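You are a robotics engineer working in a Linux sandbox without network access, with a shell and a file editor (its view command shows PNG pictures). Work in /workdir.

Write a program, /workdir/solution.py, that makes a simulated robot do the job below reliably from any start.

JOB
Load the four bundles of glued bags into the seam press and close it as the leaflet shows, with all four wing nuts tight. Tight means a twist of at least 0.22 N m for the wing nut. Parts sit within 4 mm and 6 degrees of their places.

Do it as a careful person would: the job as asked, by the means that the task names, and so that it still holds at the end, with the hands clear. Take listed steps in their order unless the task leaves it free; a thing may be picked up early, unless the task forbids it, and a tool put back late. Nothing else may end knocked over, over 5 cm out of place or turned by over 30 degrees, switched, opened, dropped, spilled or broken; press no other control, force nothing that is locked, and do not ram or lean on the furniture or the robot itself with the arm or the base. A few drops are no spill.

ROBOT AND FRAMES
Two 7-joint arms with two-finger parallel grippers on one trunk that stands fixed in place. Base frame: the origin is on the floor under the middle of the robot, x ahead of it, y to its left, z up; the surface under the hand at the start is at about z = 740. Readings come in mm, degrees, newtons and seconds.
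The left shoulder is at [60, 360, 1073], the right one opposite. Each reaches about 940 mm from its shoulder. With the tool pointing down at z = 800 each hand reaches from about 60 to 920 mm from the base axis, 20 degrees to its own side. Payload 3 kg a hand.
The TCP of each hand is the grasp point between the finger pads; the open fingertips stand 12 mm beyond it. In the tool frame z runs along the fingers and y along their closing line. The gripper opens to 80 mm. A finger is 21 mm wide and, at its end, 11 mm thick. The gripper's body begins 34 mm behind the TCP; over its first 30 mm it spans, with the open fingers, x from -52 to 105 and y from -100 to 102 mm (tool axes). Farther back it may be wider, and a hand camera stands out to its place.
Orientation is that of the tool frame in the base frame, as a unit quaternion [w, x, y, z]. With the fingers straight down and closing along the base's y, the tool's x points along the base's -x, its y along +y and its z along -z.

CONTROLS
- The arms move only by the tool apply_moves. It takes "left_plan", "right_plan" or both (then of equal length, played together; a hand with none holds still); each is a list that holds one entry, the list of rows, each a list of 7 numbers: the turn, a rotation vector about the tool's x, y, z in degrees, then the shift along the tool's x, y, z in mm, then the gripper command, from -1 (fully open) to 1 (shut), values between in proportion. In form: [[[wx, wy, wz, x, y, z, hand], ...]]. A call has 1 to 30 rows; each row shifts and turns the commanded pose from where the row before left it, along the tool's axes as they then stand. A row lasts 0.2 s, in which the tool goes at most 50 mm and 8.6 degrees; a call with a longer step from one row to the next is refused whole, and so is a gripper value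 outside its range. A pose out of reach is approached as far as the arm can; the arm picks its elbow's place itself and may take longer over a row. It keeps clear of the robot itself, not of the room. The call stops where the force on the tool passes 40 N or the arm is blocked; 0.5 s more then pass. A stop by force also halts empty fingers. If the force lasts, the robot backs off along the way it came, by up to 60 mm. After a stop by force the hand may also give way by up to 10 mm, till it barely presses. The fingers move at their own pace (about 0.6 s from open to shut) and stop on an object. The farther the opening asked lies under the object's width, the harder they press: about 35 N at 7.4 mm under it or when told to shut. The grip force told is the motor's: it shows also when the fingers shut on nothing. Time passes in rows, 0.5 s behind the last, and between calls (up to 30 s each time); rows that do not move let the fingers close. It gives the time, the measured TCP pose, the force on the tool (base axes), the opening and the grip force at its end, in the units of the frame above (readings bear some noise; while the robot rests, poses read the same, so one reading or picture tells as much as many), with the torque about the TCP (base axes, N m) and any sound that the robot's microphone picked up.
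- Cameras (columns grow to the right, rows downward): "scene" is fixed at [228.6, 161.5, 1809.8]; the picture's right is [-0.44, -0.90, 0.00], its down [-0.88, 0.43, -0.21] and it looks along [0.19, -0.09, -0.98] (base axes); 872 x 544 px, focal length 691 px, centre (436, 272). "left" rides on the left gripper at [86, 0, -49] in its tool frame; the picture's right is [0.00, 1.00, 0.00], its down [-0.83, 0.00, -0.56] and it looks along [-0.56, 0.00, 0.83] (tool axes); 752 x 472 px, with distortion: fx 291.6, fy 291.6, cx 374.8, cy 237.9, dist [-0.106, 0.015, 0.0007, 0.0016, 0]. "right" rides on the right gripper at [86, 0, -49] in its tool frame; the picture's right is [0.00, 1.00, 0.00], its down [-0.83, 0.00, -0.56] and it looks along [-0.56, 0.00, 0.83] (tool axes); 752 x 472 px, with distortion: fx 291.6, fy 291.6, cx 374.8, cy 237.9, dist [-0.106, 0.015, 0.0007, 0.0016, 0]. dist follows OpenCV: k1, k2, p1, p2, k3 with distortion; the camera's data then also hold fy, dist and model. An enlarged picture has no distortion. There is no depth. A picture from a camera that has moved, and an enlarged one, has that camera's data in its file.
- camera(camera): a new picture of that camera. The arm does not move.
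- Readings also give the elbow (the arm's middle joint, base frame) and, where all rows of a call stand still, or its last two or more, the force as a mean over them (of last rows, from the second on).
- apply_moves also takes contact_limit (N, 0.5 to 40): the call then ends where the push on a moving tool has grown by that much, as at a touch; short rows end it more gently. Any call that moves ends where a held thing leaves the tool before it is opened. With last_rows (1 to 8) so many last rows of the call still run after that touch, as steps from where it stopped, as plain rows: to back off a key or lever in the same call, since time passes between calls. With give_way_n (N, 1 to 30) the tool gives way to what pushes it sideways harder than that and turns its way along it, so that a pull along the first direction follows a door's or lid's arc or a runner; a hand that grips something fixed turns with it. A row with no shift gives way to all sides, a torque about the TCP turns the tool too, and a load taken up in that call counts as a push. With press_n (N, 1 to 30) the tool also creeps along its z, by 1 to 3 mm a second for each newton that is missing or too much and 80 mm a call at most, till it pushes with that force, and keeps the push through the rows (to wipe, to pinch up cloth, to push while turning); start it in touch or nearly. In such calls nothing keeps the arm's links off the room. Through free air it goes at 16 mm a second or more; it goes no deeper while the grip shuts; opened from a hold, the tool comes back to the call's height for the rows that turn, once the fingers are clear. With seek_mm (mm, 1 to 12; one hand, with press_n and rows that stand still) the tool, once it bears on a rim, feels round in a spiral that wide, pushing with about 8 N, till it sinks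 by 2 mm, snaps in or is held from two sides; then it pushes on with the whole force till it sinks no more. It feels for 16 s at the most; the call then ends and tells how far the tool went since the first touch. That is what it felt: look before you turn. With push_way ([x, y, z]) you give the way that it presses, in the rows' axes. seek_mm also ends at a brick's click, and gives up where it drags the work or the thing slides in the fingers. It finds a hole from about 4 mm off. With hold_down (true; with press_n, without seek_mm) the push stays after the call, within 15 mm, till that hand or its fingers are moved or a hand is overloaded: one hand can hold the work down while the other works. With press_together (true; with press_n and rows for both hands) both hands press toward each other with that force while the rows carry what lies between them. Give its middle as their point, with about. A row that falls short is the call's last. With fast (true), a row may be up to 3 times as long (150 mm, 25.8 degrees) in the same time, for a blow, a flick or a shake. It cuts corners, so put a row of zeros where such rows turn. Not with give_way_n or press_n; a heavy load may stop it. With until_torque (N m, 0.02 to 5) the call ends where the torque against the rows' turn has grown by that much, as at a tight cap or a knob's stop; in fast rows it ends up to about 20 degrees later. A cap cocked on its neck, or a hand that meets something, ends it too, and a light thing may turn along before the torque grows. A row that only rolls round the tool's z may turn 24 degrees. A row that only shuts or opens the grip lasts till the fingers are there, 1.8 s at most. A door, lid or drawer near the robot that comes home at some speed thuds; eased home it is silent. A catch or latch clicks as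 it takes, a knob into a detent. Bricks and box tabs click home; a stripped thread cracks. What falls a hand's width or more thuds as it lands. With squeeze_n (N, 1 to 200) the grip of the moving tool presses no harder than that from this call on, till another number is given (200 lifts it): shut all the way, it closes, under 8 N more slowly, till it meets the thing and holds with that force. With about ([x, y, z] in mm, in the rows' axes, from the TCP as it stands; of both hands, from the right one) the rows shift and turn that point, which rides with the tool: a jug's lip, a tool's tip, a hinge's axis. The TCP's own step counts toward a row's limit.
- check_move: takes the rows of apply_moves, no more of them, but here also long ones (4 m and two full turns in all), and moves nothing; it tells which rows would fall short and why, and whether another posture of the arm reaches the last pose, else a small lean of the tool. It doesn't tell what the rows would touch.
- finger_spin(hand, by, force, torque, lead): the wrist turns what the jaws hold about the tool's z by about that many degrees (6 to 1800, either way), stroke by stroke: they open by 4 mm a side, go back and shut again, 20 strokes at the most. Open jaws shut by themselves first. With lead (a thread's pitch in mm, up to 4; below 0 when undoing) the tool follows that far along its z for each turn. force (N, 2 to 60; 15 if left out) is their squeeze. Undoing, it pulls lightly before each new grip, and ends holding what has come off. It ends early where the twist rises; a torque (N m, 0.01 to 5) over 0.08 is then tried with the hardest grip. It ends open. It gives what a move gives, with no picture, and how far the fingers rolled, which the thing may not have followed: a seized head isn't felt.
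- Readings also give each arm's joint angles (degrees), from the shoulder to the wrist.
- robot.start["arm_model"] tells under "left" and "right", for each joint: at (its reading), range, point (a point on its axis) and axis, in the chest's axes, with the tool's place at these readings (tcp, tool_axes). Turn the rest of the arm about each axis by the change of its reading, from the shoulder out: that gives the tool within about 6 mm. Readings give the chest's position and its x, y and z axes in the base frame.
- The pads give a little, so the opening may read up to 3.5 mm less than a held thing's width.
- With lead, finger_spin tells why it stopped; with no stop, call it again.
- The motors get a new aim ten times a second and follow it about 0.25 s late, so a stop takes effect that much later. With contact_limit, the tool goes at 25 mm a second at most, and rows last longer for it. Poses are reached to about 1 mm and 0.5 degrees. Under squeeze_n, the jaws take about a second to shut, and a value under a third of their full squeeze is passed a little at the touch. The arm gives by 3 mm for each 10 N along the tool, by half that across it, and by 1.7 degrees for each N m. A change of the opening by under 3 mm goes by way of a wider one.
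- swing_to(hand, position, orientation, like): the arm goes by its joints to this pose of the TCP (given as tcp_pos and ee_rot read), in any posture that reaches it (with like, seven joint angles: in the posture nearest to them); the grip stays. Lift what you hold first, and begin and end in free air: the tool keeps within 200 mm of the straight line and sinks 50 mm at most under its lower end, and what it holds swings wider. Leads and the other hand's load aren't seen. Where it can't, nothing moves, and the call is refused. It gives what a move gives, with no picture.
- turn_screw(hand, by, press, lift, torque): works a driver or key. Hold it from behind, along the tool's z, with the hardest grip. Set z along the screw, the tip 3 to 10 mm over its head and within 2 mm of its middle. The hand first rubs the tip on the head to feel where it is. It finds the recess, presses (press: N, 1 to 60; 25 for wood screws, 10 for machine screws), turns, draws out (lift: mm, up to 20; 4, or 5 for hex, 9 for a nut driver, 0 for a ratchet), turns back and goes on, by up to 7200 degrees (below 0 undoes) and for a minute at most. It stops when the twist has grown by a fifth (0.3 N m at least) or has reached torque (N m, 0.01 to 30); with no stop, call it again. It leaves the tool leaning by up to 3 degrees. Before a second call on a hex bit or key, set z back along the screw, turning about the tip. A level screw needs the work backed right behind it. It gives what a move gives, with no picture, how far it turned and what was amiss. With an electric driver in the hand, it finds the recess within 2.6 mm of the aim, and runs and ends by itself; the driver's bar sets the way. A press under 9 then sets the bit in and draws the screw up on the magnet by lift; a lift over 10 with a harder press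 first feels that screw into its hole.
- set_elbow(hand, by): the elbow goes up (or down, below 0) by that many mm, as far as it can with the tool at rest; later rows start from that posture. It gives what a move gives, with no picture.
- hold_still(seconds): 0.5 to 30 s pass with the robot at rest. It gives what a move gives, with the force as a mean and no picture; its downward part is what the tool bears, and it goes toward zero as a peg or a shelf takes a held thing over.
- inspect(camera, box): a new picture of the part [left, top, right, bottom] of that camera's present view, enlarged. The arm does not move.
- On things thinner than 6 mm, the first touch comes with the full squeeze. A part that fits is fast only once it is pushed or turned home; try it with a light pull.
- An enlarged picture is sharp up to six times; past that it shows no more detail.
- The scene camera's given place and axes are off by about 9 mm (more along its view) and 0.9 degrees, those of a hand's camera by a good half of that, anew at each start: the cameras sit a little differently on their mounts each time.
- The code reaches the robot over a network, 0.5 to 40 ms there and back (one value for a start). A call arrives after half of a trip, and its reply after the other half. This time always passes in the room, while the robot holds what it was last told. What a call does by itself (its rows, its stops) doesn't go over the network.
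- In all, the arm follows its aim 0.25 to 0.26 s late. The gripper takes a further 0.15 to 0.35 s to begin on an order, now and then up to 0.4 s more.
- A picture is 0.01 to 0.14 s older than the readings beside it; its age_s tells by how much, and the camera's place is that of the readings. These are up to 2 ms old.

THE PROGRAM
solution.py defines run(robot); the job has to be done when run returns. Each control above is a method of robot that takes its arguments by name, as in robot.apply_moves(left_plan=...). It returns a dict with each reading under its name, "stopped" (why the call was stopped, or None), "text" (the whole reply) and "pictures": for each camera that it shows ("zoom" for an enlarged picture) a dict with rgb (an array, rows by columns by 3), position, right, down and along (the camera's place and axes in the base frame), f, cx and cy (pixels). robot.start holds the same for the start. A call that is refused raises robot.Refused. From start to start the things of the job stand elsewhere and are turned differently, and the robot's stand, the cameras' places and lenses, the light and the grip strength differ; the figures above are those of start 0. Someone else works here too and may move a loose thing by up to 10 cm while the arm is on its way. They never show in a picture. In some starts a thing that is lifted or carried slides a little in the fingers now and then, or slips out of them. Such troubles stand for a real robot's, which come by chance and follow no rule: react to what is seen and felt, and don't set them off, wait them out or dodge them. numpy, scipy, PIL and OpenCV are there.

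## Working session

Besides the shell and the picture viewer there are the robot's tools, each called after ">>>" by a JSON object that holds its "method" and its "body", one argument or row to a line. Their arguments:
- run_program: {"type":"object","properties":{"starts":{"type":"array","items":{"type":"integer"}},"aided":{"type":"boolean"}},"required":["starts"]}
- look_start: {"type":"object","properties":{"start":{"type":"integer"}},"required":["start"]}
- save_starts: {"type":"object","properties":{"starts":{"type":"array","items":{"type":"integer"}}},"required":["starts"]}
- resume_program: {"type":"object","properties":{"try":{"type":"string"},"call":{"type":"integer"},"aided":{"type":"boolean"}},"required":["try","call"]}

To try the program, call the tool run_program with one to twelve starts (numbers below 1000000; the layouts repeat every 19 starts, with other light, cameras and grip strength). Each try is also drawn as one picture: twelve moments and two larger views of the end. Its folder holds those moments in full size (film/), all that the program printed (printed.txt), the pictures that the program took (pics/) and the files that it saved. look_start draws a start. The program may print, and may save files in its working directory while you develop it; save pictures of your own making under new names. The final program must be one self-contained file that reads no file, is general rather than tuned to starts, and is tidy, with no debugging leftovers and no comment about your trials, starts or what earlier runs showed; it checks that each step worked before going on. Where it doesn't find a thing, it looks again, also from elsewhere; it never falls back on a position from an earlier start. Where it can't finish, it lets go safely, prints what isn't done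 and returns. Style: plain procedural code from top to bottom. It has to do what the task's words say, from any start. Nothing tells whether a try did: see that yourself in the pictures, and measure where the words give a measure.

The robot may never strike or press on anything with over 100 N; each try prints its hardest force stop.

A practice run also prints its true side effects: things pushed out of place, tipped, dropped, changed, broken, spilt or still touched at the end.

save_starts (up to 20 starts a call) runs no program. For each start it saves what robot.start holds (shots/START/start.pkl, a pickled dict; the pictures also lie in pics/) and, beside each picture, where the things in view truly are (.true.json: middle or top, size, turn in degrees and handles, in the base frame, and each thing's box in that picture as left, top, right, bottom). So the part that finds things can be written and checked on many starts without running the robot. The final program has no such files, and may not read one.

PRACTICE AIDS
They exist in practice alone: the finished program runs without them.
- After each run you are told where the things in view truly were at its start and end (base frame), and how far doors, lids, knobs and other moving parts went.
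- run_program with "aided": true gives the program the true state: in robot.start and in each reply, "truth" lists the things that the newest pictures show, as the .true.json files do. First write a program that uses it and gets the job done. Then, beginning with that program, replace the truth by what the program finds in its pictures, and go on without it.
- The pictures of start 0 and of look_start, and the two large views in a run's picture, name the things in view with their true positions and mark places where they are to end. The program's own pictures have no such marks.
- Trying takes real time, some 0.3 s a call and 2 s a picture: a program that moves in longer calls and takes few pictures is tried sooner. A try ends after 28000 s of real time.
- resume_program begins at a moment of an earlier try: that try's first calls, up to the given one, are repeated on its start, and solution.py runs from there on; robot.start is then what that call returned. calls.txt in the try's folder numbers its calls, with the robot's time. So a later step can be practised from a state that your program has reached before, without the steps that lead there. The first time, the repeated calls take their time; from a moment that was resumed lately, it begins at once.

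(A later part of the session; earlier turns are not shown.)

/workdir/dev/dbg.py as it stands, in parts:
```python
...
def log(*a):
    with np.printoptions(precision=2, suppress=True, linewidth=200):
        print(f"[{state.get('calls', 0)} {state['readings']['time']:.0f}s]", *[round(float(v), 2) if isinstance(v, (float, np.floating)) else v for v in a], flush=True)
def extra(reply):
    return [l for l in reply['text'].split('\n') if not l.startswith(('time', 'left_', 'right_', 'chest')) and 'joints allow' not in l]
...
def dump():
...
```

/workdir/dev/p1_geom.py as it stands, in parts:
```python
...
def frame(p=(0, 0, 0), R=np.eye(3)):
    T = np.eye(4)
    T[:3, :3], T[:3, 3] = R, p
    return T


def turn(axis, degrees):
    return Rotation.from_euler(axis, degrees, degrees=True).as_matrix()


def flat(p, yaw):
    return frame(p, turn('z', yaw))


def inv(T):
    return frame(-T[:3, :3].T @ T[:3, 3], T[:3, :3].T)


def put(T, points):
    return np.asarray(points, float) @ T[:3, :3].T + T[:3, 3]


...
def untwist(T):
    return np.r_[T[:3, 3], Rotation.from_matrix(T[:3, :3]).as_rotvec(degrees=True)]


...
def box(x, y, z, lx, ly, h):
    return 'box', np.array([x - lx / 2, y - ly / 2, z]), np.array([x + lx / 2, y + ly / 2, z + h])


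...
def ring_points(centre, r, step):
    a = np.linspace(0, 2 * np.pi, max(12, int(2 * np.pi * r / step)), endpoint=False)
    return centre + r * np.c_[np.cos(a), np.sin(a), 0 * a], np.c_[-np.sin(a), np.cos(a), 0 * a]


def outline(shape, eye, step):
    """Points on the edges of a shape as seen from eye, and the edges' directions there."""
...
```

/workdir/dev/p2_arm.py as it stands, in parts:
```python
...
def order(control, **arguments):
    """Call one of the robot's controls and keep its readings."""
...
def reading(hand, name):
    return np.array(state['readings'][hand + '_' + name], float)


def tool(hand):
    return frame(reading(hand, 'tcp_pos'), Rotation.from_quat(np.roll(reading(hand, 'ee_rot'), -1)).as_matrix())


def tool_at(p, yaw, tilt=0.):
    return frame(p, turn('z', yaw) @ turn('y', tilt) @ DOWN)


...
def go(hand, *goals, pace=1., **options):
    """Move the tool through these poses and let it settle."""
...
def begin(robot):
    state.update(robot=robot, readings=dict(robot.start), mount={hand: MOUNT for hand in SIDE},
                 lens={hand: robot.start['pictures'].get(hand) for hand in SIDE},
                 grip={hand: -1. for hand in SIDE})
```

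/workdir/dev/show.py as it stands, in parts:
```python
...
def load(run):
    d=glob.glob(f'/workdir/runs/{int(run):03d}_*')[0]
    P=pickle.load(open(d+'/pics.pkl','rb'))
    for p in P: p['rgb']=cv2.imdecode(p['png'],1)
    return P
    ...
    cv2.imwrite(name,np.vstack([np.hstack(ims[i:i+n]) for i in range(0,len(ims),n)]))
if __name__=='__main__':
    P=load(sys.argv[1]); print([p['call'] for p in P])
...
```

```bash
cd /workdir/dev; cut -c1-260 ../runs/006_start0/printed.txt | head -48; python3 show.py 6 20-52
```

```text
[3 8s] cal left [399.2   68.96 742.28   0.14   0.37 -88.93] 0.96 [  4.3   8.8  26.4 113.   11.3  85.3  27.8]
[5 10s] cal left [398.47  68.52 741.23   0.07   0.15 -88.8 ] 0.95 [ 12.  -28.3  34.  149.5  18.9  55.9  31.8]
[7 14s] cal left [394.6   71.76 741.47   0.06   0.07 -88.77] 0.9 [ 20.8 -25.2  13.1 150.8   6.8  54.1 -45.9]
[9 18s] cal left [396.54  78.13 742.28  -0.05  -0.03 -88.81] 0.96 [  29.    -9.7    3.1  136.8    0.3   53.1 -118.1]
[11 22s] cal left [394.96  71.88 742.65   0.25   0.12 -88.79] 0.97 [ 29.    3.1  18.4 118.2 -12.2  81.2 -23.3]
[11 22s] mount [  5.92  -0.93   1.79  -0.09  -0.21   0.15 399.37  72.94 740.09 -89.02] rms 0.75
[14 29s] cal right [402.78  75.95 747.11  -0.3   -0.37 -88.53] 0.98 [23.3 24.4 21.5 91.5 11.7 87.6 41.9]
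[16 32s] cal right [399.85  75.56 747.98  -0.29  -0.49 -88.92] 0.98 [ 30.7  -3.9  26.9 129.7   2.4  53.6  56.5]
[18 35s] cal right [398.63  74.19 748.55   0.46  -0.46 -88.82] 0.99 [ 30.2  -7.4  18.1 133.8   3.   53.1 -29. ]
[20 39s] cal right [400.97  72.73 747.69   0.65   0.23 -88.8 ] 0.97 [  29.     6.1   16.5  118.    -2.3   56.5 -103. ]
[22 43s] cal right [399.95  76.67 747.44   0.35  -0.32 -88.66] 0.97 [ 43.9  23.9  14.7  89.7 -13.1  91.4 -14. ]
[22 43s] mount [ -4.14  -2.59   6.38   0.1    0.37   0.44 400.5   74.25 740.82 -88.99] rms 0.63
[24 47s] pick bundle [-0.75 -0.35  0.14 -0.   -0.03 -0.35] 1.0
[27 53s] touch False [ 0.23 -0.21 -0.4 ]
[28 55s] opening 54.3 [ 0.5  -0.5  -0.5   0.03 -0.04  0.  ] 35.4
[29 57s] lifted 54.3 [ 0.6   0.7  -0.6  -0.02 -0.02  0.01]
[30 57s] in hand bundle [ 1.35  1.93 -2.06  0.03  0.05 -0.01] 0.85 [-1.7   2.08 24.51]
[35 67s]   call 35 apply_moves stopped in row 18 (right hand): the force on the tool changed by as much as was asked; the commanded pose now lies on the row's line, as far along as the tool got ["stopped in row 18 (right hand): the force on the tool changed by
[35 67s] touch True [-0.79 -1.    0.48] [-0.6   0.1   1.5  -0.08 -0.04 -0.03]
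[40 76s] pick bundle [-0.38  0.83 -0.16 -0.   -0.01 -0.04] 0.99
[43 81s]   call 43 apply_moves stopped in row 8 (right hand): the force on the tool changed by as much as was asked; the commanded pose now lies on the row's line, as far along as the tool got ["stopped in row 8 (right hand): the force on the tool changed by a
[43 81s] touch True [-1.43 -0.78  6.4 ]
[44 82s] opening 0.2 [-0.3   0.1  -0.9  -0.03  0.    0.03] 27.1
[45 85s] lifted 0.2 [ 0.5  -0.2  -0.3   0.02 -0.02  0.01]
[46 85s] in hand bundle [-3.11 -0.14 -0.26  0.08 -0.36 -0.03] 0.31 [-4.01 -1.42 29.79]
[51 94s] touch False [ 3.3  -1.81 -3.42] [ 0.8  -0.4   0.1  -0.02 -0.01 -0.01]
[57 106s] pick middle board [ 0.65 -1.22 -0.23  0.01  0.06 -0.24] 0.97
[60 112s] touch False [ 0.93  2.03 52.2 ]
[61 114s] opening 0.0 [-0.2  -1.2   0.4  -0.02 -0.04  0.  ] 27.1
[62 116s] lifted 0.0 [-0.2  -0.3  -0.3   0.   -0.01  0.  ]
[63 116s] in hand middle board [-0.35  0.7  -0.52  0.05  1.44 -0.03] 0.36 [-1.59 -0.29 72.46]
[66 121s] in hand middle board [ 0.32  0.78 -1.   -0.03  0.26  0.99] 0.14 [-1.89  0.49 73.47]
[68 124s] observer [ 2.11  3.46  0.51 -0.11  0.04  0.27] 0.49 [ -4.36   0.94 116.53   0.11   0.23   0.45] 0.15
[69 129s] touch False [  2.34  -1.66 -11.78] [ 0.    0.4   0.2  -0.01 -0.02  0.  ]
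[72 136s] touch False [  2.24  -0.86 -74.68] [ 0.9  -0.6  -0.4   0.01  0.   -0.01]
[79 148s] pick bundle [-0.16  0.03 -0.41  0.    0.01  0.11] 0.91
[82 153s]   call 82 apply_moves stopped in row 9 (right hand): the force on the tool changed by as much as was asked; the commanded pose now lies on the row's line, as far along as the tool got ["stopped in row 9 (right hand): the force on the tool changed by 
[82 153s] touch True [0.57 0.64 5.4 ]
[83 154s]   call 83 apply_moves stopped in row 1 (right hand): the force on the tool passed its limit at 40 N (the readings are from after the stop); the commanded pose is now the measured one ['stops so far: 1, the hardest at 40 N', 'stopped in row 1 (right h
[83 154s] opening 0.0 [-1.3  -0.4   0.7   0.01 -0.04  0.02] 0.0
[84 157s] lifted 0.0 [ 0.2   0.1   0.8   0.   -0.02 -0.01]
[85 157s] in hand bundle [ 1.66 -1.41  0.04  0.05  0.45 -0.15] 0.32 [ 2.34  1.77 28.78]
[90 166s] touch False [-1.09  0.   -3.22] [-0.4  -0.9  -0.6  -0.01 -0.01 -0.02]
[95 175s] pick bundle [ 0.28 -0.48 -0.02  0.   -0.01  0.25] 0.92
[98 180s]   call 98 apply_moves stopped in row 8 (right hand): the force on the tool changed by as much as was asked; the commanded pose now lies on the row's line, as far along as the tool got ['stops so far: 1, the hardest at 40 N', "stopped in row 8 (right 
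[98 180s] touch True [ 0.88 -0.62  6.9 ]
[99 182s] opening 0.1 [ 0.1   0.6   0.4  -0.03 -0.02  0.01] 27.2
[100 184s] lifted 0.1 [ 0.3   0.3   0.5   0.03  0.01 -0.02]
[3, 5, 7, 9, 11, 14, 16, 18, 20, 22, 24, 30, 32, 34, 40, 46, 48, 50, 57, 63, 66, 68, 70, 73, 79, 85, 87, 89, 95, 101, 103, 105, 110]
```

View /workdir/pics/a.png

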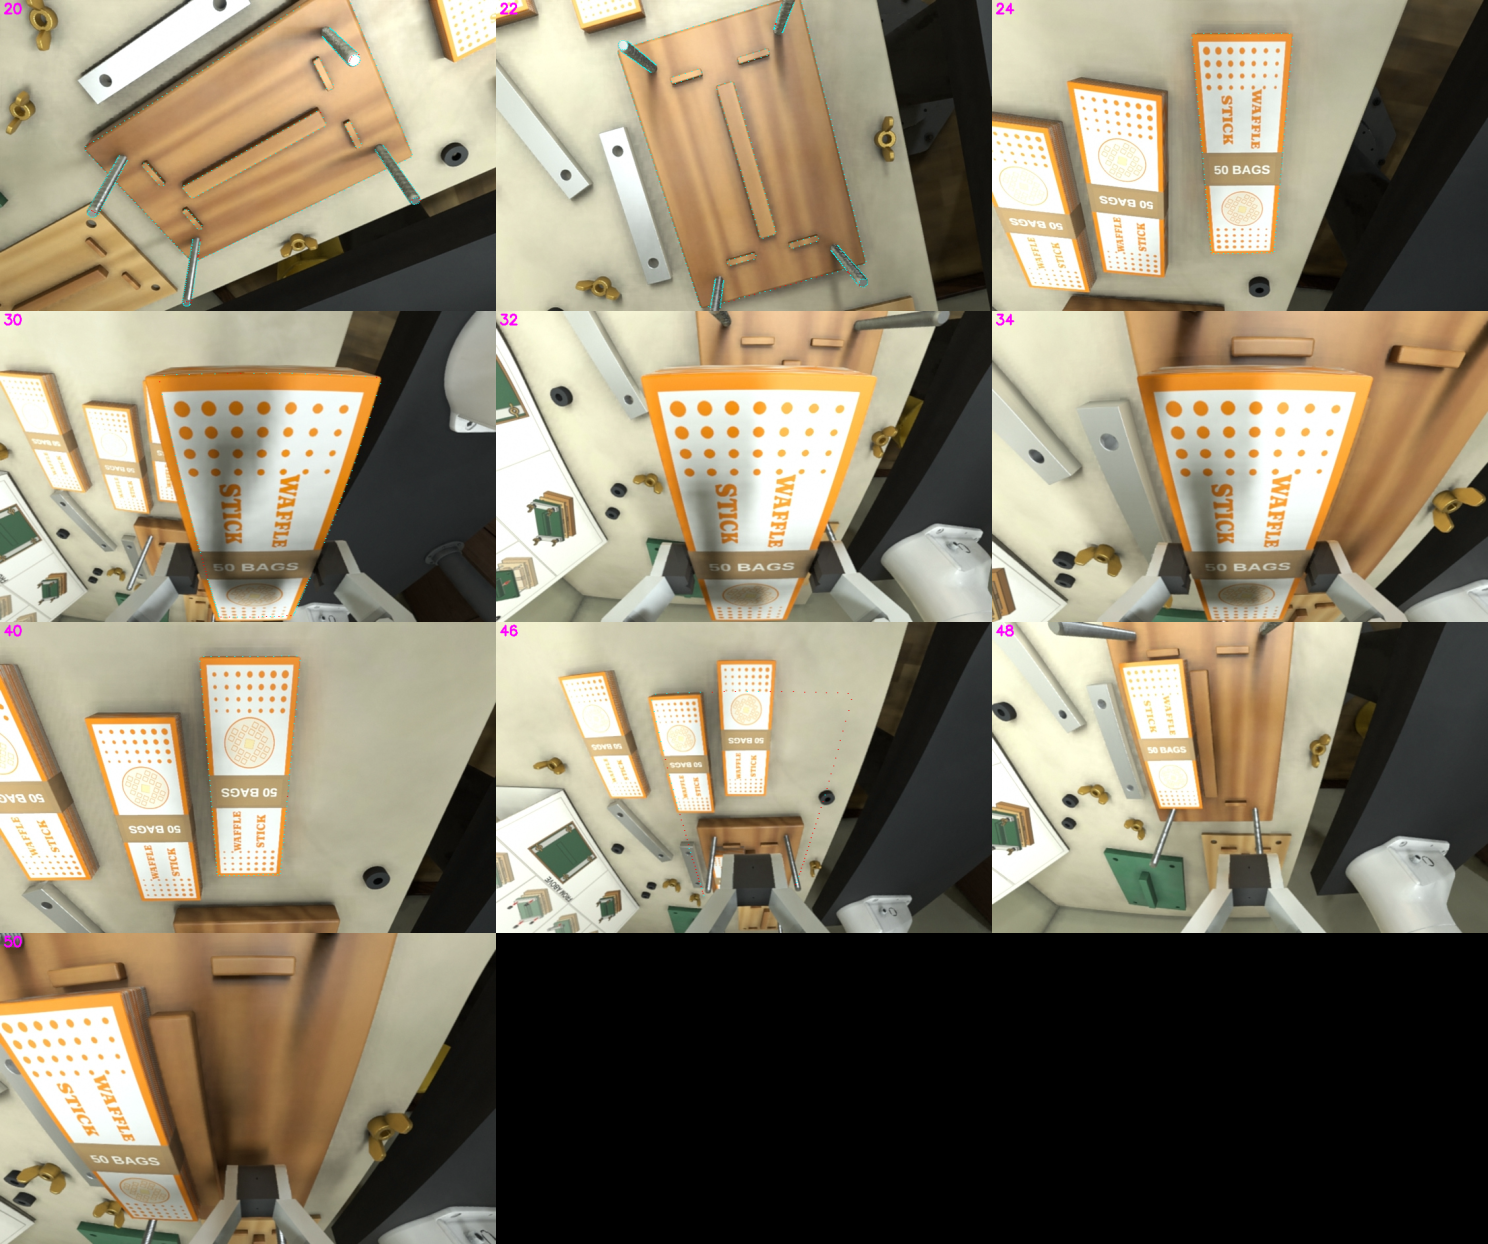

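View /workdir/runs/006_start0/film.png

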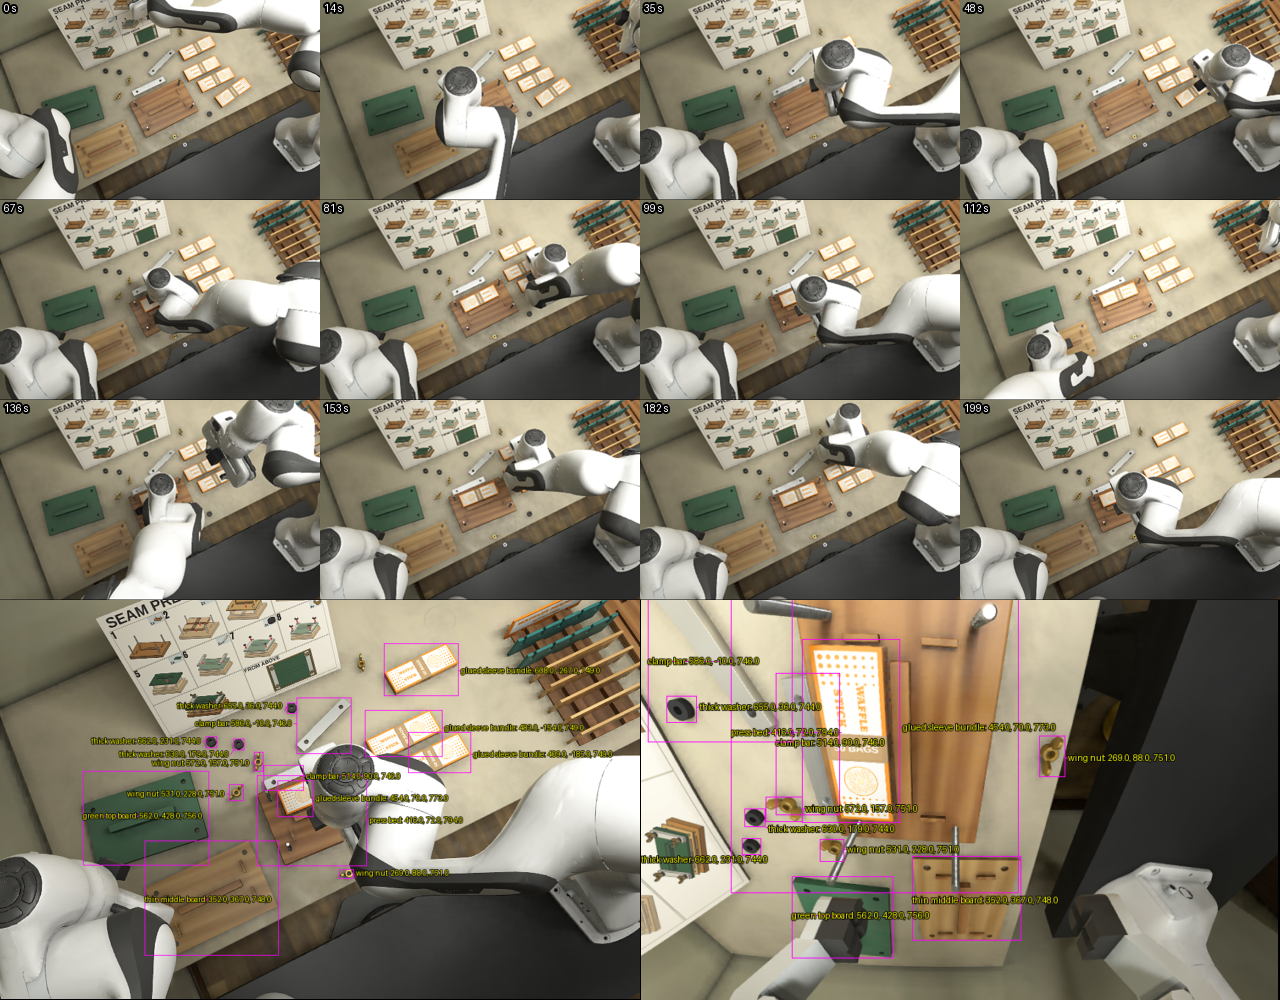

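```bash
cd /workdir/dev; sed -n 30,62p ../runs/006_start0/calls.txt; python3 - <<'EOF'
from show import *
P=load(6)
np.set_printoptions(suppress=True,precision=1,linewidth=200)
for p in P:
    if p['call']>=24 and p['call']<64: print(p['call'],p['hand'],p['opening'],p['tool'][:3,3],[(t['centre'],t['yaw']) for t in p['truth'] if 'bed' in t['name']])
EOF
```

```text
30 57.4 s camera
31 60.5 s apply_moves
32 60.5 s camera
33 63.0 s apply_moves
34 63.0 s camera
35 67.1 s apply_moves
36 68.5 s apply_moves
37 70.8 s apply_moves
38 72.0 s apply_moves
39 75.6 s apply_moves
40 75.6 s inspect
41 76.7 s apply_moves
42 78.6 s apply_moves
43 80.8 s apply_moves
44 82.3 s apply_moves
45 84.8 s apply_moves
46 84.8 s camera
47 87.4 s apply_moves
48 87.4 s camera
49 89.9 s apply_moves
50 89.9 s camera
51 94.0 s apply_moves
52 95.5 s apply_moves
53 97.8 s apply_moves
54 99.1 s apply_moves
55 102.8 s apply_moves
56 106.3 s apply_moves
57 106.3 s camera
58 107.9 s apply_moves
59 109.5 s apply_moves
60 112.0 s apply_moves
61 113.5 s apply_moves
62 116.0 s apply_moves
24 right 80.2 [ 325.1 -222.3  892.6] [([400.0, 74.0, 794.0], -89.0)]
30 right 54.3 [ 325.5 -224.7  910.2] [([400.0, 74.0, 794.0], -89.0)]
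32 right 54.3 [439.7  76.4 914.3] [([400.0, 74.0, 794.0], -89.0)]
34 right 54.3 [438.1  73.7 801.4] [([400.0, 74.0, 794.0], -89.0)]
40 right 79.8 [ 410.4 -183.4  893.3] [([400.0, 74.0, 794.0], -89.0)]
46 right 0.2 [ 409.2 -183.7  918.7] [([400.0, 74.0, 794.0], -89.0)]
48 right 0.2 [361.8  77.  914.9] [([400.0, 74.0, 794.0], -89.0)]
50 right 0.2 [367.5  73.1 800.9] [([400.0, 74.0, 794.0], -89.0)]
57 left 80.0 [348.9 366.4 889.7] [([416.0, 72.0, 794.0], -94.0)]
63 left 0.0 [349.  369.7 958.1] [([416.0, 72.0, 794.0], -94.0)]
```

```bash
cd /workdir/dev; cat > kin.py <<'EOF'
import numpy as np,re,ast
from scipy.spatial.transform import Rotation
from scipy.optimize import least_squares
from p1_geom import *
AM=ast.literal_eval(open('/workdir/runs/004_start0/printed.txt').readline())
DOWN=np.diag([-1.,1,-1])
def fk(h,q):
    m=AM[h];T=frame((0,0,1073));pts=[]
    for a,p,x,v in zip(m['at'],m['point'],m['axis'],q):
        pts.append(put(T,p))
        R=Rotation.from_rotvec(np.array(x)*(v-a),degrees=True).as_matrix()
        T=T@frame(p-R@np.array(p),R)
    return T@frame(m['tcp'],np.array(m['tool_axes']).T),np.array(pts)
def ik(h,G,q0,fix):
    def f(q):
        e=untwist(inv(G)@fk(h,q)[0]); return np.r_[e[:3],e[3:]*3,(q[fix]-q0[fix])]
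    s=least_squares(f,q0); return s.x,np.abs(s.fun).max()
if __name__=='__main__':
    np.set_printoptions(suppress=True,precision=0,linewidth=200)
    for x,y in((349,367),(300,285)):
      for z in (760,866):
        G=frame((x,y,z),turn('z',-90)@DOWN)
        print(x,y,z)
        for sg in (1,-1):
          q=np.array([0,-20,0,170,0,30,-90.])
          for d in range(0,131,15):
            q[6]=-90-np.degrees(np.arctan2(y-360,x-60))+sg*d
            q,e=ik('left',G,q,6); print('  ',sg*d,q,round(e,1),'elbow',fk('left',q)[1][3],'wrist',fk('left',q)[1][4])
EOF
python3 kin.py; cat > gaps.py <<'EOF'
import json,numpy as np
from p1_geom import *
def things(i):
    T={}
    for c in ['scene','left','right']:
        for t in json.load(open(f'/workdir/shots/{i}/pics/000_{c}.true.json'))['things']: T[(t['name'],tuple(t['centre']))]=t
    return list(T.values())
def pts(t):
    a,b=np.array(t['size'][:2])/2
    if 'washer' in t['name']: P=ring_points(np.zeros(3),11,1)[0]
    else: P=outline([box(0,0,0,2*a,2*b,0)],np.array([0,0,1e3]),.5)[0]
    return put(flat(t['centre'][:2]+[0],t['yaw']),P)
from scipy.spatial.distance import cdist
import collections
G=collections.defaultdict(list)
for i in range(19):
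    T=things(i)
    for a in range(len(T)):
        for b in range(a):
            G[tuple(sorted([T[a]['name'],T[b]['name']]))].append(cdist(pts(T[a]),pts(T[b])).min())
for k,v in G.items():
    if min(v)<40: print(k,np.round(sorted(v)[:6]))
EOF
python3 gaps.py
```

```text
349 367 760
   0 [ -1.  15.   0. 171.   0.  -6. -91.] 0.0 elbow [ 220.  364. 1358.] wrist [261. 365. 967.]
   15 [  1.  15.  -8. 171. -20.  -6. -76.] 0.0 elbow [ 221.  368. 1357.] wrist [264. 388. 967.]
   30 [  1.  16. -13. 169. -40.  -6. -61.] 0.0 elbow [ 224.  375. 1355.] wrist [272. 409. 967.]
   45 [ -3.  17. -13. 166. -59.  -4. -46.] 0.0 elbow [ 226.  387. 1353.] wrist [285. 428. 967.]
   60 [-24.  17.   5. 163. -78.   1. -31.] 0.0 elbow [ 220.  423. 1351.] wrist [303. 442. 967.]
   75 [ -3.  19. -16. 160. -90.  -5. -17.] 4.6 elbow [ 238.  390. 1345.] wrist [316. 450. 965.]
   90 [ 36.  32. -50. 155. -97. -24.  -1.] 0.0 elbow [ 269.  285. 1312.] wrist [347. 455. 967.]
   105 [  20.   26.  -35.  151. -115.  -16.   14.] 0.0 elbow [ 264.  335. 1327.] wrist [370. 452. 967.]
   120 [  14.   25.  -27.  148. -129.  -14.   29.] 0.0 elbow [ 265.  349. 1327.] wrist [391. 444. 967.]
   0 [ -1.  15.   0. 171.   0.  -6. -91.] 0.0 elbow [ 220.  364. 1358.] wrist [261. 365. 967.]
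   -15 [  -4.   15.    8.  171.   20.   -6. -106.] 0.0 elbow [ 221.  359. 1357.] wrist [265. 342. 967.]
   -30 [  -4.   16.   13.  169.   40.   -5. -121.] 0.0 elbow [ 224.  353. 1355.] wrist [274. 321. 967.]
   -45 [   0.   17.   12.  166.   59.   -4. -136.] 0.0 elbow [ 227.  341. 1353.] wrist [288. 303. 967.]
   -60 [  21.   17.   -5.  163.   78.    1. -151.] 0.0 elbow [ 223.  305. 1350.] wrist [307. 290. 967.]
   -75 [  -0.   19.   16.  160.   90.   -5. -166.] 4.6 elbow [ 239.  338. 1345.] wrist [320. 282. 965.]
   -90 [ -39.   32.   50.  155.   97.  -25. -181.] 0.0 elbow [ 265.  446. 1312.] wrist [351. 279. 967.]
   -105 [ -23.   26.   35.  151.  114.  -16. -196.] 0.0 elbow [ 263.  394. 1327.] wrist [374. 283. 967.]
   -120 [ -16.   25.   27.  148.  129.  -14. -211.] 0.0 elbow [ 265.  381. 1327.] wrist [395. 292. 967.]
349 367 866
   0 [ -1. -18.   0. 176.   0.  22. -91.] 0.0 elbow [  42.  360. 1399.] wrist [ 261.  365. 1073.]
   15 [ 19. -19. -28. 175. -23.  23. -76.] 0.0 elbow [  40.  409. 1395.] wrist [ 264.  388. 1073.]
   30 [ 40. -25. -56. 173. -46.  30. -61.] 0.0 elbow [  33.  472. 1379.] wrist [ 272.  409. 1073.]
   45 [ 57. -46. -78. 170. -69.  48. -46.] 0.0 elbow [  10.  583. 1306.] wrist [ 285.  428. 1073.]
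   60 [ 63. -90. -90. 168. -90.  90. -38.] 6.8 elbow [ -11.  679. 1074.] wrist [ 294.  432. 1074.]
   75 [ 64. -89. -89. 168. -90.  91. -36.] 19.2 elbow [  -3.  680. 1077.] wrist [ 297.  427. 1075.]
   90 [ 66. -89. -89. 168. -90.  91. -33.] 31.6 elbow [   4.  682. 1081.] wrist [ 299.  422. 1076.]
   105 [ 67. -88. -89. 168. -90.  92. -30.] 44.1 elbow [  12.  683. 1085.] wrist [ 301.  417. 1077.]
   120 [ 68. -87. -88. 168. -90.  92. -28.] 56.5 elbow [  19.  684. 1090.] wrist [ 303.  412. 1078.]
   0 [ -1. -18.   0. 176.   0.  22. -91.] 0.0 elbow [  42.  360. 1399.] wrist [ 261.  365. 1073.]
   -15 [ -22.  -19.   28.  175.   23.   23. -106.] 0.0 elbow [  42.  311. 1395.] wrist [ 265.  342. 1073.]
   -30 [ -43.  -25.   56.  173.   46.   30. -121.] 0.0 elbow [  39.  247. 1379.] wrist [ 274.  321. 1073.]
   -45 [ -60.  -46.   78.  170.   69.   48. -136.] 0.0 elbow [  21.  135. 1306.] wrist [ 288.  303. 1073.]
   -60 [ -66.  -90.   90.  168.   90.   90. -145.] 6.8 elbow [   4.   38. 1074.] wrist [ 298.  299. 1074.]
   -75 [ -67.  -89.   89.  168.   90.   91. -147.] 19.2 elbow [  12.   37. 1077.] wrist [ 300.  304. 1075.]
   -90 [ -68.  -89.   89.  168.   90.   91. -150.] 31.6 elbow [  20.   36. 1081.] wrist [ 302.  309. 1076.]
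   -105 [ -70.  -88.   89.  168.   90.   92. -152.] 44.1 elbow [  28.   35. 1085.] wrist [ 304.  314. 1077.]
   -120 [ -71.  -87.   88.  168.   90.   92. -155.] 56.5 elbow [  35.   35. 1090.] wrist [ 305.  320. 1078.]
300 285 760
   0 [ 17.  14.   0. 177.   0. -11. -73.] 0.0 elbow [ 209.  313. 1360.] wrist [216. 311. 967.]
   15 [ 27.  15. -16. 176. -21. -11. -58.] 0.0 elbow [ 209.  308. 1359.] wrist [226. 332. 967.]
   30 [ 35.  16. -28. 175. -40. -12. -43.] 0.0 elbow [ 212.  301. 1356.] wrist [240. 350. 967.]
   45 [ 40.  19. -36. 172. -58. -13. -28.] 0.0 elbow [ 217.  292. 1351.] wrist [259. 363. 967.]
   60 [ 47.  22. -44. 168. -73. -16. -13.] 0.0 elbow [ 222.  272. 1343.] wrist [281. 371. 967.]
   75 [ 67.  38. -61. 165. -81. -33.   2.] 0.0 elbow [ 214.  177. 1296.] wrist [304. 373. 967.]
   90 [ 89.  81. -69. 161. -72. -75.  17.] 0.0 elbow [ 142.   44. 1090.] wrist [326. 369. 967.]
   105 [ 101.  114.  -67.  157.  -60. -104.   32.] 0.0 elbow [ 82.  74. 917.] wrist [347. 359. 967.]
   120 [ 111.  134.  -64.  154.  -48. -119.   47.] 0.0 elbow [ 57. 144. 828.] wrist [365. 345. 967.]
   0 [ 17.  14.   0. 177.   0. -11. -73.] 0.0 elbow [ 209.  313. 1360.] wrist [216. 311. 967.]
   -15 [  7.  15.  16. 176.  21. -11. -88.] 0.0 elbow [ 212.  318. 1359.] wrist [212. 289. 967.]
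   -30 [   0.   16.   28.  175.   40.  -12. -103.] 0.0 elbow [ 219.  321. 1356.] wrist [214. 266. 967.]
   -45 [  -5.   19.   36.  172.   58.  -13. -118.] 0.0 elbow [ 228.  326. 1351.] wrist [222. 244. 967.]
   -60 [ -12.   22.   44.  168.   73.  -16. -133.] 0.0 elbow [ 243.  340. 1343.] wrist [235. 225. 967.]
   -75 [ -33.   38.   60.  165.   81.  -33. -148.] 0.0 elbow [ 291.  422. 1296.] wrist [253. 211. 967.]
   -90 [ -54.   81.   69.  161.   72.  -75. -163.] 0.0 elbow [ 307.  572. 1090.] wrist [274. 201. 967.]
   -105 [ -66.  114.   67.  157.   60. -104. -178.] 0.0 elbow [241. 583. 917.] wrist [296. 197. 967.]
   -120 [ -76.  134.   64.  154.   48. -119. -193.] 0.0 elbow [180. 539. 828.] wrist [319. 199. 967.]
300 285 866
   0 [ 17. -26.   0. 183.   0.  23. -73.] 0.0 elbow [  -1.  379. 1393.] wrist [ 216.  311. 1073.]
   15 [ 31. -27. -23. 182. -25.  25. -58.] 0.0 elbow [  13.  426. 1389.] wrist [ 226.  332. 1073.]
   30 [ 48. -32. -49. 180. -49.  32. -43.] 0.0 elbow [  26.  491. 1370.] wrist [ 240.  350. 1073.]
   45 [ 67. -54. -76. 176. -74.  55. -28.] 0.0 elbow [  36.  617. 1273.] wrist [ 259.  363. 1073.]
   60 [ 73. -90. -90. 175. -90.  91. -21.] 8.5 elbow [  46.  686. 1072.] wrist [ 267.  361. 1074.]
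   75 [ 75. -90. -89. 175. -90.  92. -18.] 20.5 elbow [  58.  687. 1072.] wrist [ 270.  355. 1076.]
   90 [ 77. -91. -89. 174. -90.  94. -15.] 32.5 elbow [  70.  686. 1072.] wrist [ 271.  349. 1077.]
   105 [ 79. -91. -89. 174. -90.  95. -12.] 44.6 elbow [  81.  686. 1071.] wrist [ 273.  343. 1079.]
   120 [ 81. -91. -88. 173. -90.  96.  -9.] 56.7 elbow [  92.  685. 1072.] wrist [ 274.  337. 1080.]
   0 [ 17. -26.   0. 183.   0.  23. -73.] 0.0 elbow [  -1.  379. 1393.] wrist [ 216.  311. 1073.]
   -15 [  4. -27.  23. 182.  25.  25. -88.] 0.0 elbow [ -17.  333. 1389.] wrist [ 212.  289. 1073.]
   -30 [ -13.  -32.   49.  180.   49.   32. -103.] 0.0 elbow [ -42.  272. 1370.] wrist [ 214.  266. 1073.]
   -45 [ -32.  -54.   76.  176.   74.   55. -118.] 0.0 elbow [-106.  162. 1272.] wrist [ 222.  244. 1073.]
   -60 [ -38.  -90.   90.  175.   90.   91. -124.] 8.5 elbow [-137.   99. 1072.] wrist [ 230.  241. 1074.]
   -75 [ -40.  -90.   89.  175.   90.   92. -127.] 20.5 elbow [-127.   92. 1072.] wrist [ 235.  244. 1076.]
   -90 [ -42.  -91.   89.  174.   90.   94. -130.] 32.5 elbow [-118.   86. 1072.] wrist [ 240.  248. 1077.]
   -105 [ -44.  -91.   89.  174.   90.   95. -133.] 44.6 elbow [-108.   80. 1071.] wrist [ 245.  252. 1079.]
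   -120 [ -46.  -91.   88.  173.   90.   96. -136.] 56.7 elbow [ -99.   75. 1072.] wrist [ 249.  257. 1080.]
('glued sleeve bundle', 'press bed') [22. 23. 25. 27. 29. 35.]
('glued sleeve bundle', 'glued sleeve bundle') [16. 16. 16. 17. 17. 18.]
('press bed', 'thin middle board') [25. 27. 27. 37. 41. 44.]
('green top board', 'press bed') [28. 50. 53. 58. 60. 65.]
('green top board', 'thin middle board') [18. 20. 23. 23. 25. 25.]
('clamp bar', 'press bed') [17. 17. 17. 18. 19. 19.]
('clamp bar', 'glued sleeve bundle') [16. 27. 41. 50. 51. 62.]
('clamp bar', 'green top board') [ 36.  42.  69.  76.  85. 101.]
('clamp bar', 'clamp bar') [20. 21. 22. 23. 23. 24.]
('press bed', 'thick washer') [18. 19. 20. 21. 23. 24.]
('glued sleeve bundle', 'thick washer') [17. 20. 20. 21. 21. 21.]
('green top board', 'thick washer') [26. 28. 34. 39. 39. 42.]
('clamp bar', 'thick washer') [19. 20. 22. 26. 29. 29.]
('thick washer', 'thick washer') [20. 20. 34. 34. 35. 39.]
('press bed', 'wing nut') [23. 27. 34. 36. 42. 50.]
('glued sleeve bundle', 'wing nut') [20. 26. 26. 28. 29. 29.]
('thin middle board', 'wing nut') [21. 33. 50. 61. 70. 77.]
('green top board', 'wing nut') [20. 24. 24. 24. 30. 32.]
('clamp bar', 'wing nut') [16. 18. 21. 25. 28. 30.]
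('thick washer', 'wing nut') [20. 24. 26. 26. 27. 29.]
('wing nut', 'wing nut') [22. 23. 25. 29. 30. 38.]
```

```bash
cd /workdir/dev; cat > e2.py <<'EOF'
def tell(h, r, G):
    log(G[:3, 3], 'err', untwist(inv(G) @ tool(h)), reading(h, 'joint angles'), reading(h, 'elbow'), extra(r))
def main(robot):
    h = 'left'
    go('right', tool_at([380, -440, 1030], 45))
    for x, y in ((349, 367), (300, 285), (342, 435)):
        for P in ([(430, y, 950), (x, y, 950), (x, y, 890), (x, y, 830), (x, y, 790), (x, y, 830), (x + 60, y, 900)],
                  [(430, y, 950), (400, y, 810), (x + 20, y, 795), (x, y, 790), (x + 20, y, 800), (x + 70, y, 830), (430, y, 950)]):
            for p in P:
                G = tool_at(p, -90)
                tell(h, go(h, G), G)
            print()
            r = order('swing_to', hand=h, position=[430., float(y), 950.], orientation=[float(v) for v in np.roll(Rotation.from_matrix(G[:3, :3]).as_quat(), 1)], like=[0, -15, 0, 150, 0, 45, -90])
            tell(h, r, tool_at((430, y, 950), -90))
    r = robot.check_move(left_plan=[[[0, 0, 0, -150, -130, 160, -1]]])
    print(r['text'])
def run(robot):
    begin(robot)
    try:
        main(robot)
    finally:
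        dump()
EOF
cat p1_geom.py dbg.py p2_arm.py e2.py > ../solution.py
```

```text
(no output)
```

>>> {"method": "run_program", "body": {
  "starts": [0],
  "aided": true
}}

```text
start 0: the program ran to its end; ended at 91 s after 50 calls; force stops 0; side effects: pressed on wallx- with the arm or base; picture: runs/007_start0/film.png
truly, at the start (base frame, mm): press bed middle [400.0, 74.0, 794.0], turned -89.0 degrees; glued sleeve bundle middle [327.0, -224.0, 749.0], turned 99.0 degrees; glued sleeve bundle middle [410.0, -185.0, 749.0], turned -90.0 degrees; thin middle board middle [352.0, 367.0, 748.0], turned -91.0 degrees; glued sleeve bundle middle [482.0, -154.0, 749.0], turned -90.0 degrees; glued sleeve bundle middle [576.0, -181.0, 749.0], turned -90.0 degrees; green top board middle [562.0, 428.0, 756.0], turned -98.0 degrees; clamp bar middle [513.0, 90.0, 746.0], turned 0.0 degrees; clamp bar middle [586.0, -10.0, 746.0], turned 21.0 degrees; thick washer middle [655.0, 36.0, 744.0], turned -62.0 degrees; thick washer middle [630.0, 179.0, 744.0], turned -171.0 degrees; thick washer middle [289.0, -89.0, 744.0], turned -67.0 degrees; thick washer middle [662.0, 231.0, 744.0], turned 87.0 degrees; wing nut middle [531.0, 228.0, 751.0], turned 117.0 degrees; wing nut middle [572.0, 157.0, 751.0], turned 147.0 degrees; wing nut middle [269.0, 88.0, 751.0], turned 80.0 degrees
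truly, at the end (base frame, mm): press bed middle [400.0, 74.0, 794.0], turned -89.0 degrees; glued sleeve bundle middle [327.0, -224.0, 749.0], turned 99.0 degrees; glued sleeve bundle middle [410.0, -185.0, 749.0], turned -90.0 degrees; thin middle board middle [352.0, 367.0, 748.0], turned -91.0 degrees; glued sleeve bundle middle [482.0, -154.0, 749.0], turned -90.0 degrees; glued sleeve bundle middle [576.0, -181.0, 749.0], turned -90.0 degrees; green top board middle [562.0, 428.0, 756.0], turned -98.0 degrees; clamp bar middle [513.0, 90.0, 746.0], turned 0.0 degrees; clamp bar middle [586.0, -10.0, 746.0], turned 21.0 degrees; thick washer middle [655.0, 36.0, 744.0], turned -62.0 degrees; thick washer middle [630.0, 179.0, 744.0], turned -171.0 degrees; thick washer middle [289.0, -89.0, 744.0], turned -67.0 degrees; thick washer middle [662.0, 231.0, 744.0], turned 87.0 degrees; wing nut middle [531.0, 228.0, 751.0], turned 117.0 degrees; wing nut middle [572.0, 157.0, 751.0], turned 147.0 degrees; wing nut middle [269.0, 88.0, 751.0], turned 80.0 degrees
is at the shoulder); short by 20.0 mm and 0.0 degrees)', 'hardest press of base, trunk or arm so far: 192 N', 'stops so far: 6']
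[39 76s] [342. 435. 830.] err [-1.   -1.4   0.   -0.16  0.16  0.16] [ 36.8 -11.3 -64.6 173.  -41.8  15.6 -76.8] [  82.1  436.7 1391.8] ['hardest press of base, trunk or arm so far: 192 N', 'stops so far: 6']
[40 78s] [402. 435. 900.] err [ 0.5   0.8  -2.6  -0.16  0.16  0.16] [ 38.3 -24.8 -58.3 162.9 -37.1  36.5 -76.5] [  32.3  475.9 1379.3] ['hardest press of base, trunk or arm so far: 192 N', 'stops so far: 6']

[41 80s] [430. 435. 950.] err [ 1.8   0.5  -2.    0.08  0.08 -0.16] [ -4.5 -18.2  -7.5 158.2  -3.9  40.  -98.4] [  38.4  370.1 1396.1] ['hardest press of base, trunk or arm so far: 192 N', 'stops so far: 6']
[42 81s] [430. 435. 950.] err [-1.5   0.    2.8  -0.08  0.24 -0.16] [ -4.3 -18.1  -7.5 158.4  -3.9  39.6 -98.3] [  40.1  370.3 1399.3] ['hardest press of base, trunk or arm so far: 192 N', 'stops so far: 6']
[43 83s] [400. 435. 810.] err [-0.7  -1.7  -0.9   0.   -0.16  0.24] [  -3.1    5.    -8.2  164.7    4.7   10.4 -106.2] [ 172.5  380.4 1379.3] ['hardest press of base, trunk or arm so far: 192 N', 'stops so far: 6']
[44 84s] [362. 435. 795.] err [-1.9  -0.9   0.4   0.   -0.16  0.24] [  -6.     5.9   -5.2  170.     9.4    4.2 -110.7] [ 172.   377.1 1375.9] ['hardest press of base, trunk or arm so far: 192 N', 'stops so far: 6']
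[45 86s] [342. 435. 790.] err [ 0.4   1.8  -0.3   0.08 -0.24 -0.32] [  -9.4    5.8   -1.8  172.8   12.1    1.5 -113. ] [ 173.   380.7 1376.3] ['hardest press of base, trunk or arm so far: 192 N', 'stops so far: 6']
[46 87s] [362. 435. 800.] err [-0.8   0.   -0.3  -0.16  0.32  0.32] [  -3.2    4.4   -8.9  170.6    5.4    4.8 -107.7] [ 164.6  376.1 1383.1] ['hardest press of base, trunk or arm so far: 192 N', 'stops so far: 6']
[47 88s] [412. 435. 830.] err [ 0.4  -0.4   1.1   0.   -0.16 -0.16] [  -1.4    2.   -10.3  162.9    1.7   15.2 -103.1] [ 151.   376.1 1387.3] ['hardest press of base, trunk or arm so far: 192 N', 'stops so far: 6']
[48 90s] [430. 435. 950.] err [ 3.9   1.2   0.1   0.   -0.16 -0.32] [ -2.5 -17.9 -10.  157.8  -4.6  39.9 -98.2] [  41.2  372.9 1398.1] ['hardest press of base, trunk or arm so far: 192 N', 'stops so far: 6']

[49 91s] [430. 435. 950.] err [ 1.2  -0.4  -0.4   0.   -0.16 -0.16] [ -4.4 -18.3  -7.5 158.2  -3.6  40.1 -98.6] [  38.4  368.9 1400.5] ['hardest press of base, trunk or arm so far: 192 N', 'stops so far: 6']
every row is in reach
real 50.697465658187866
```

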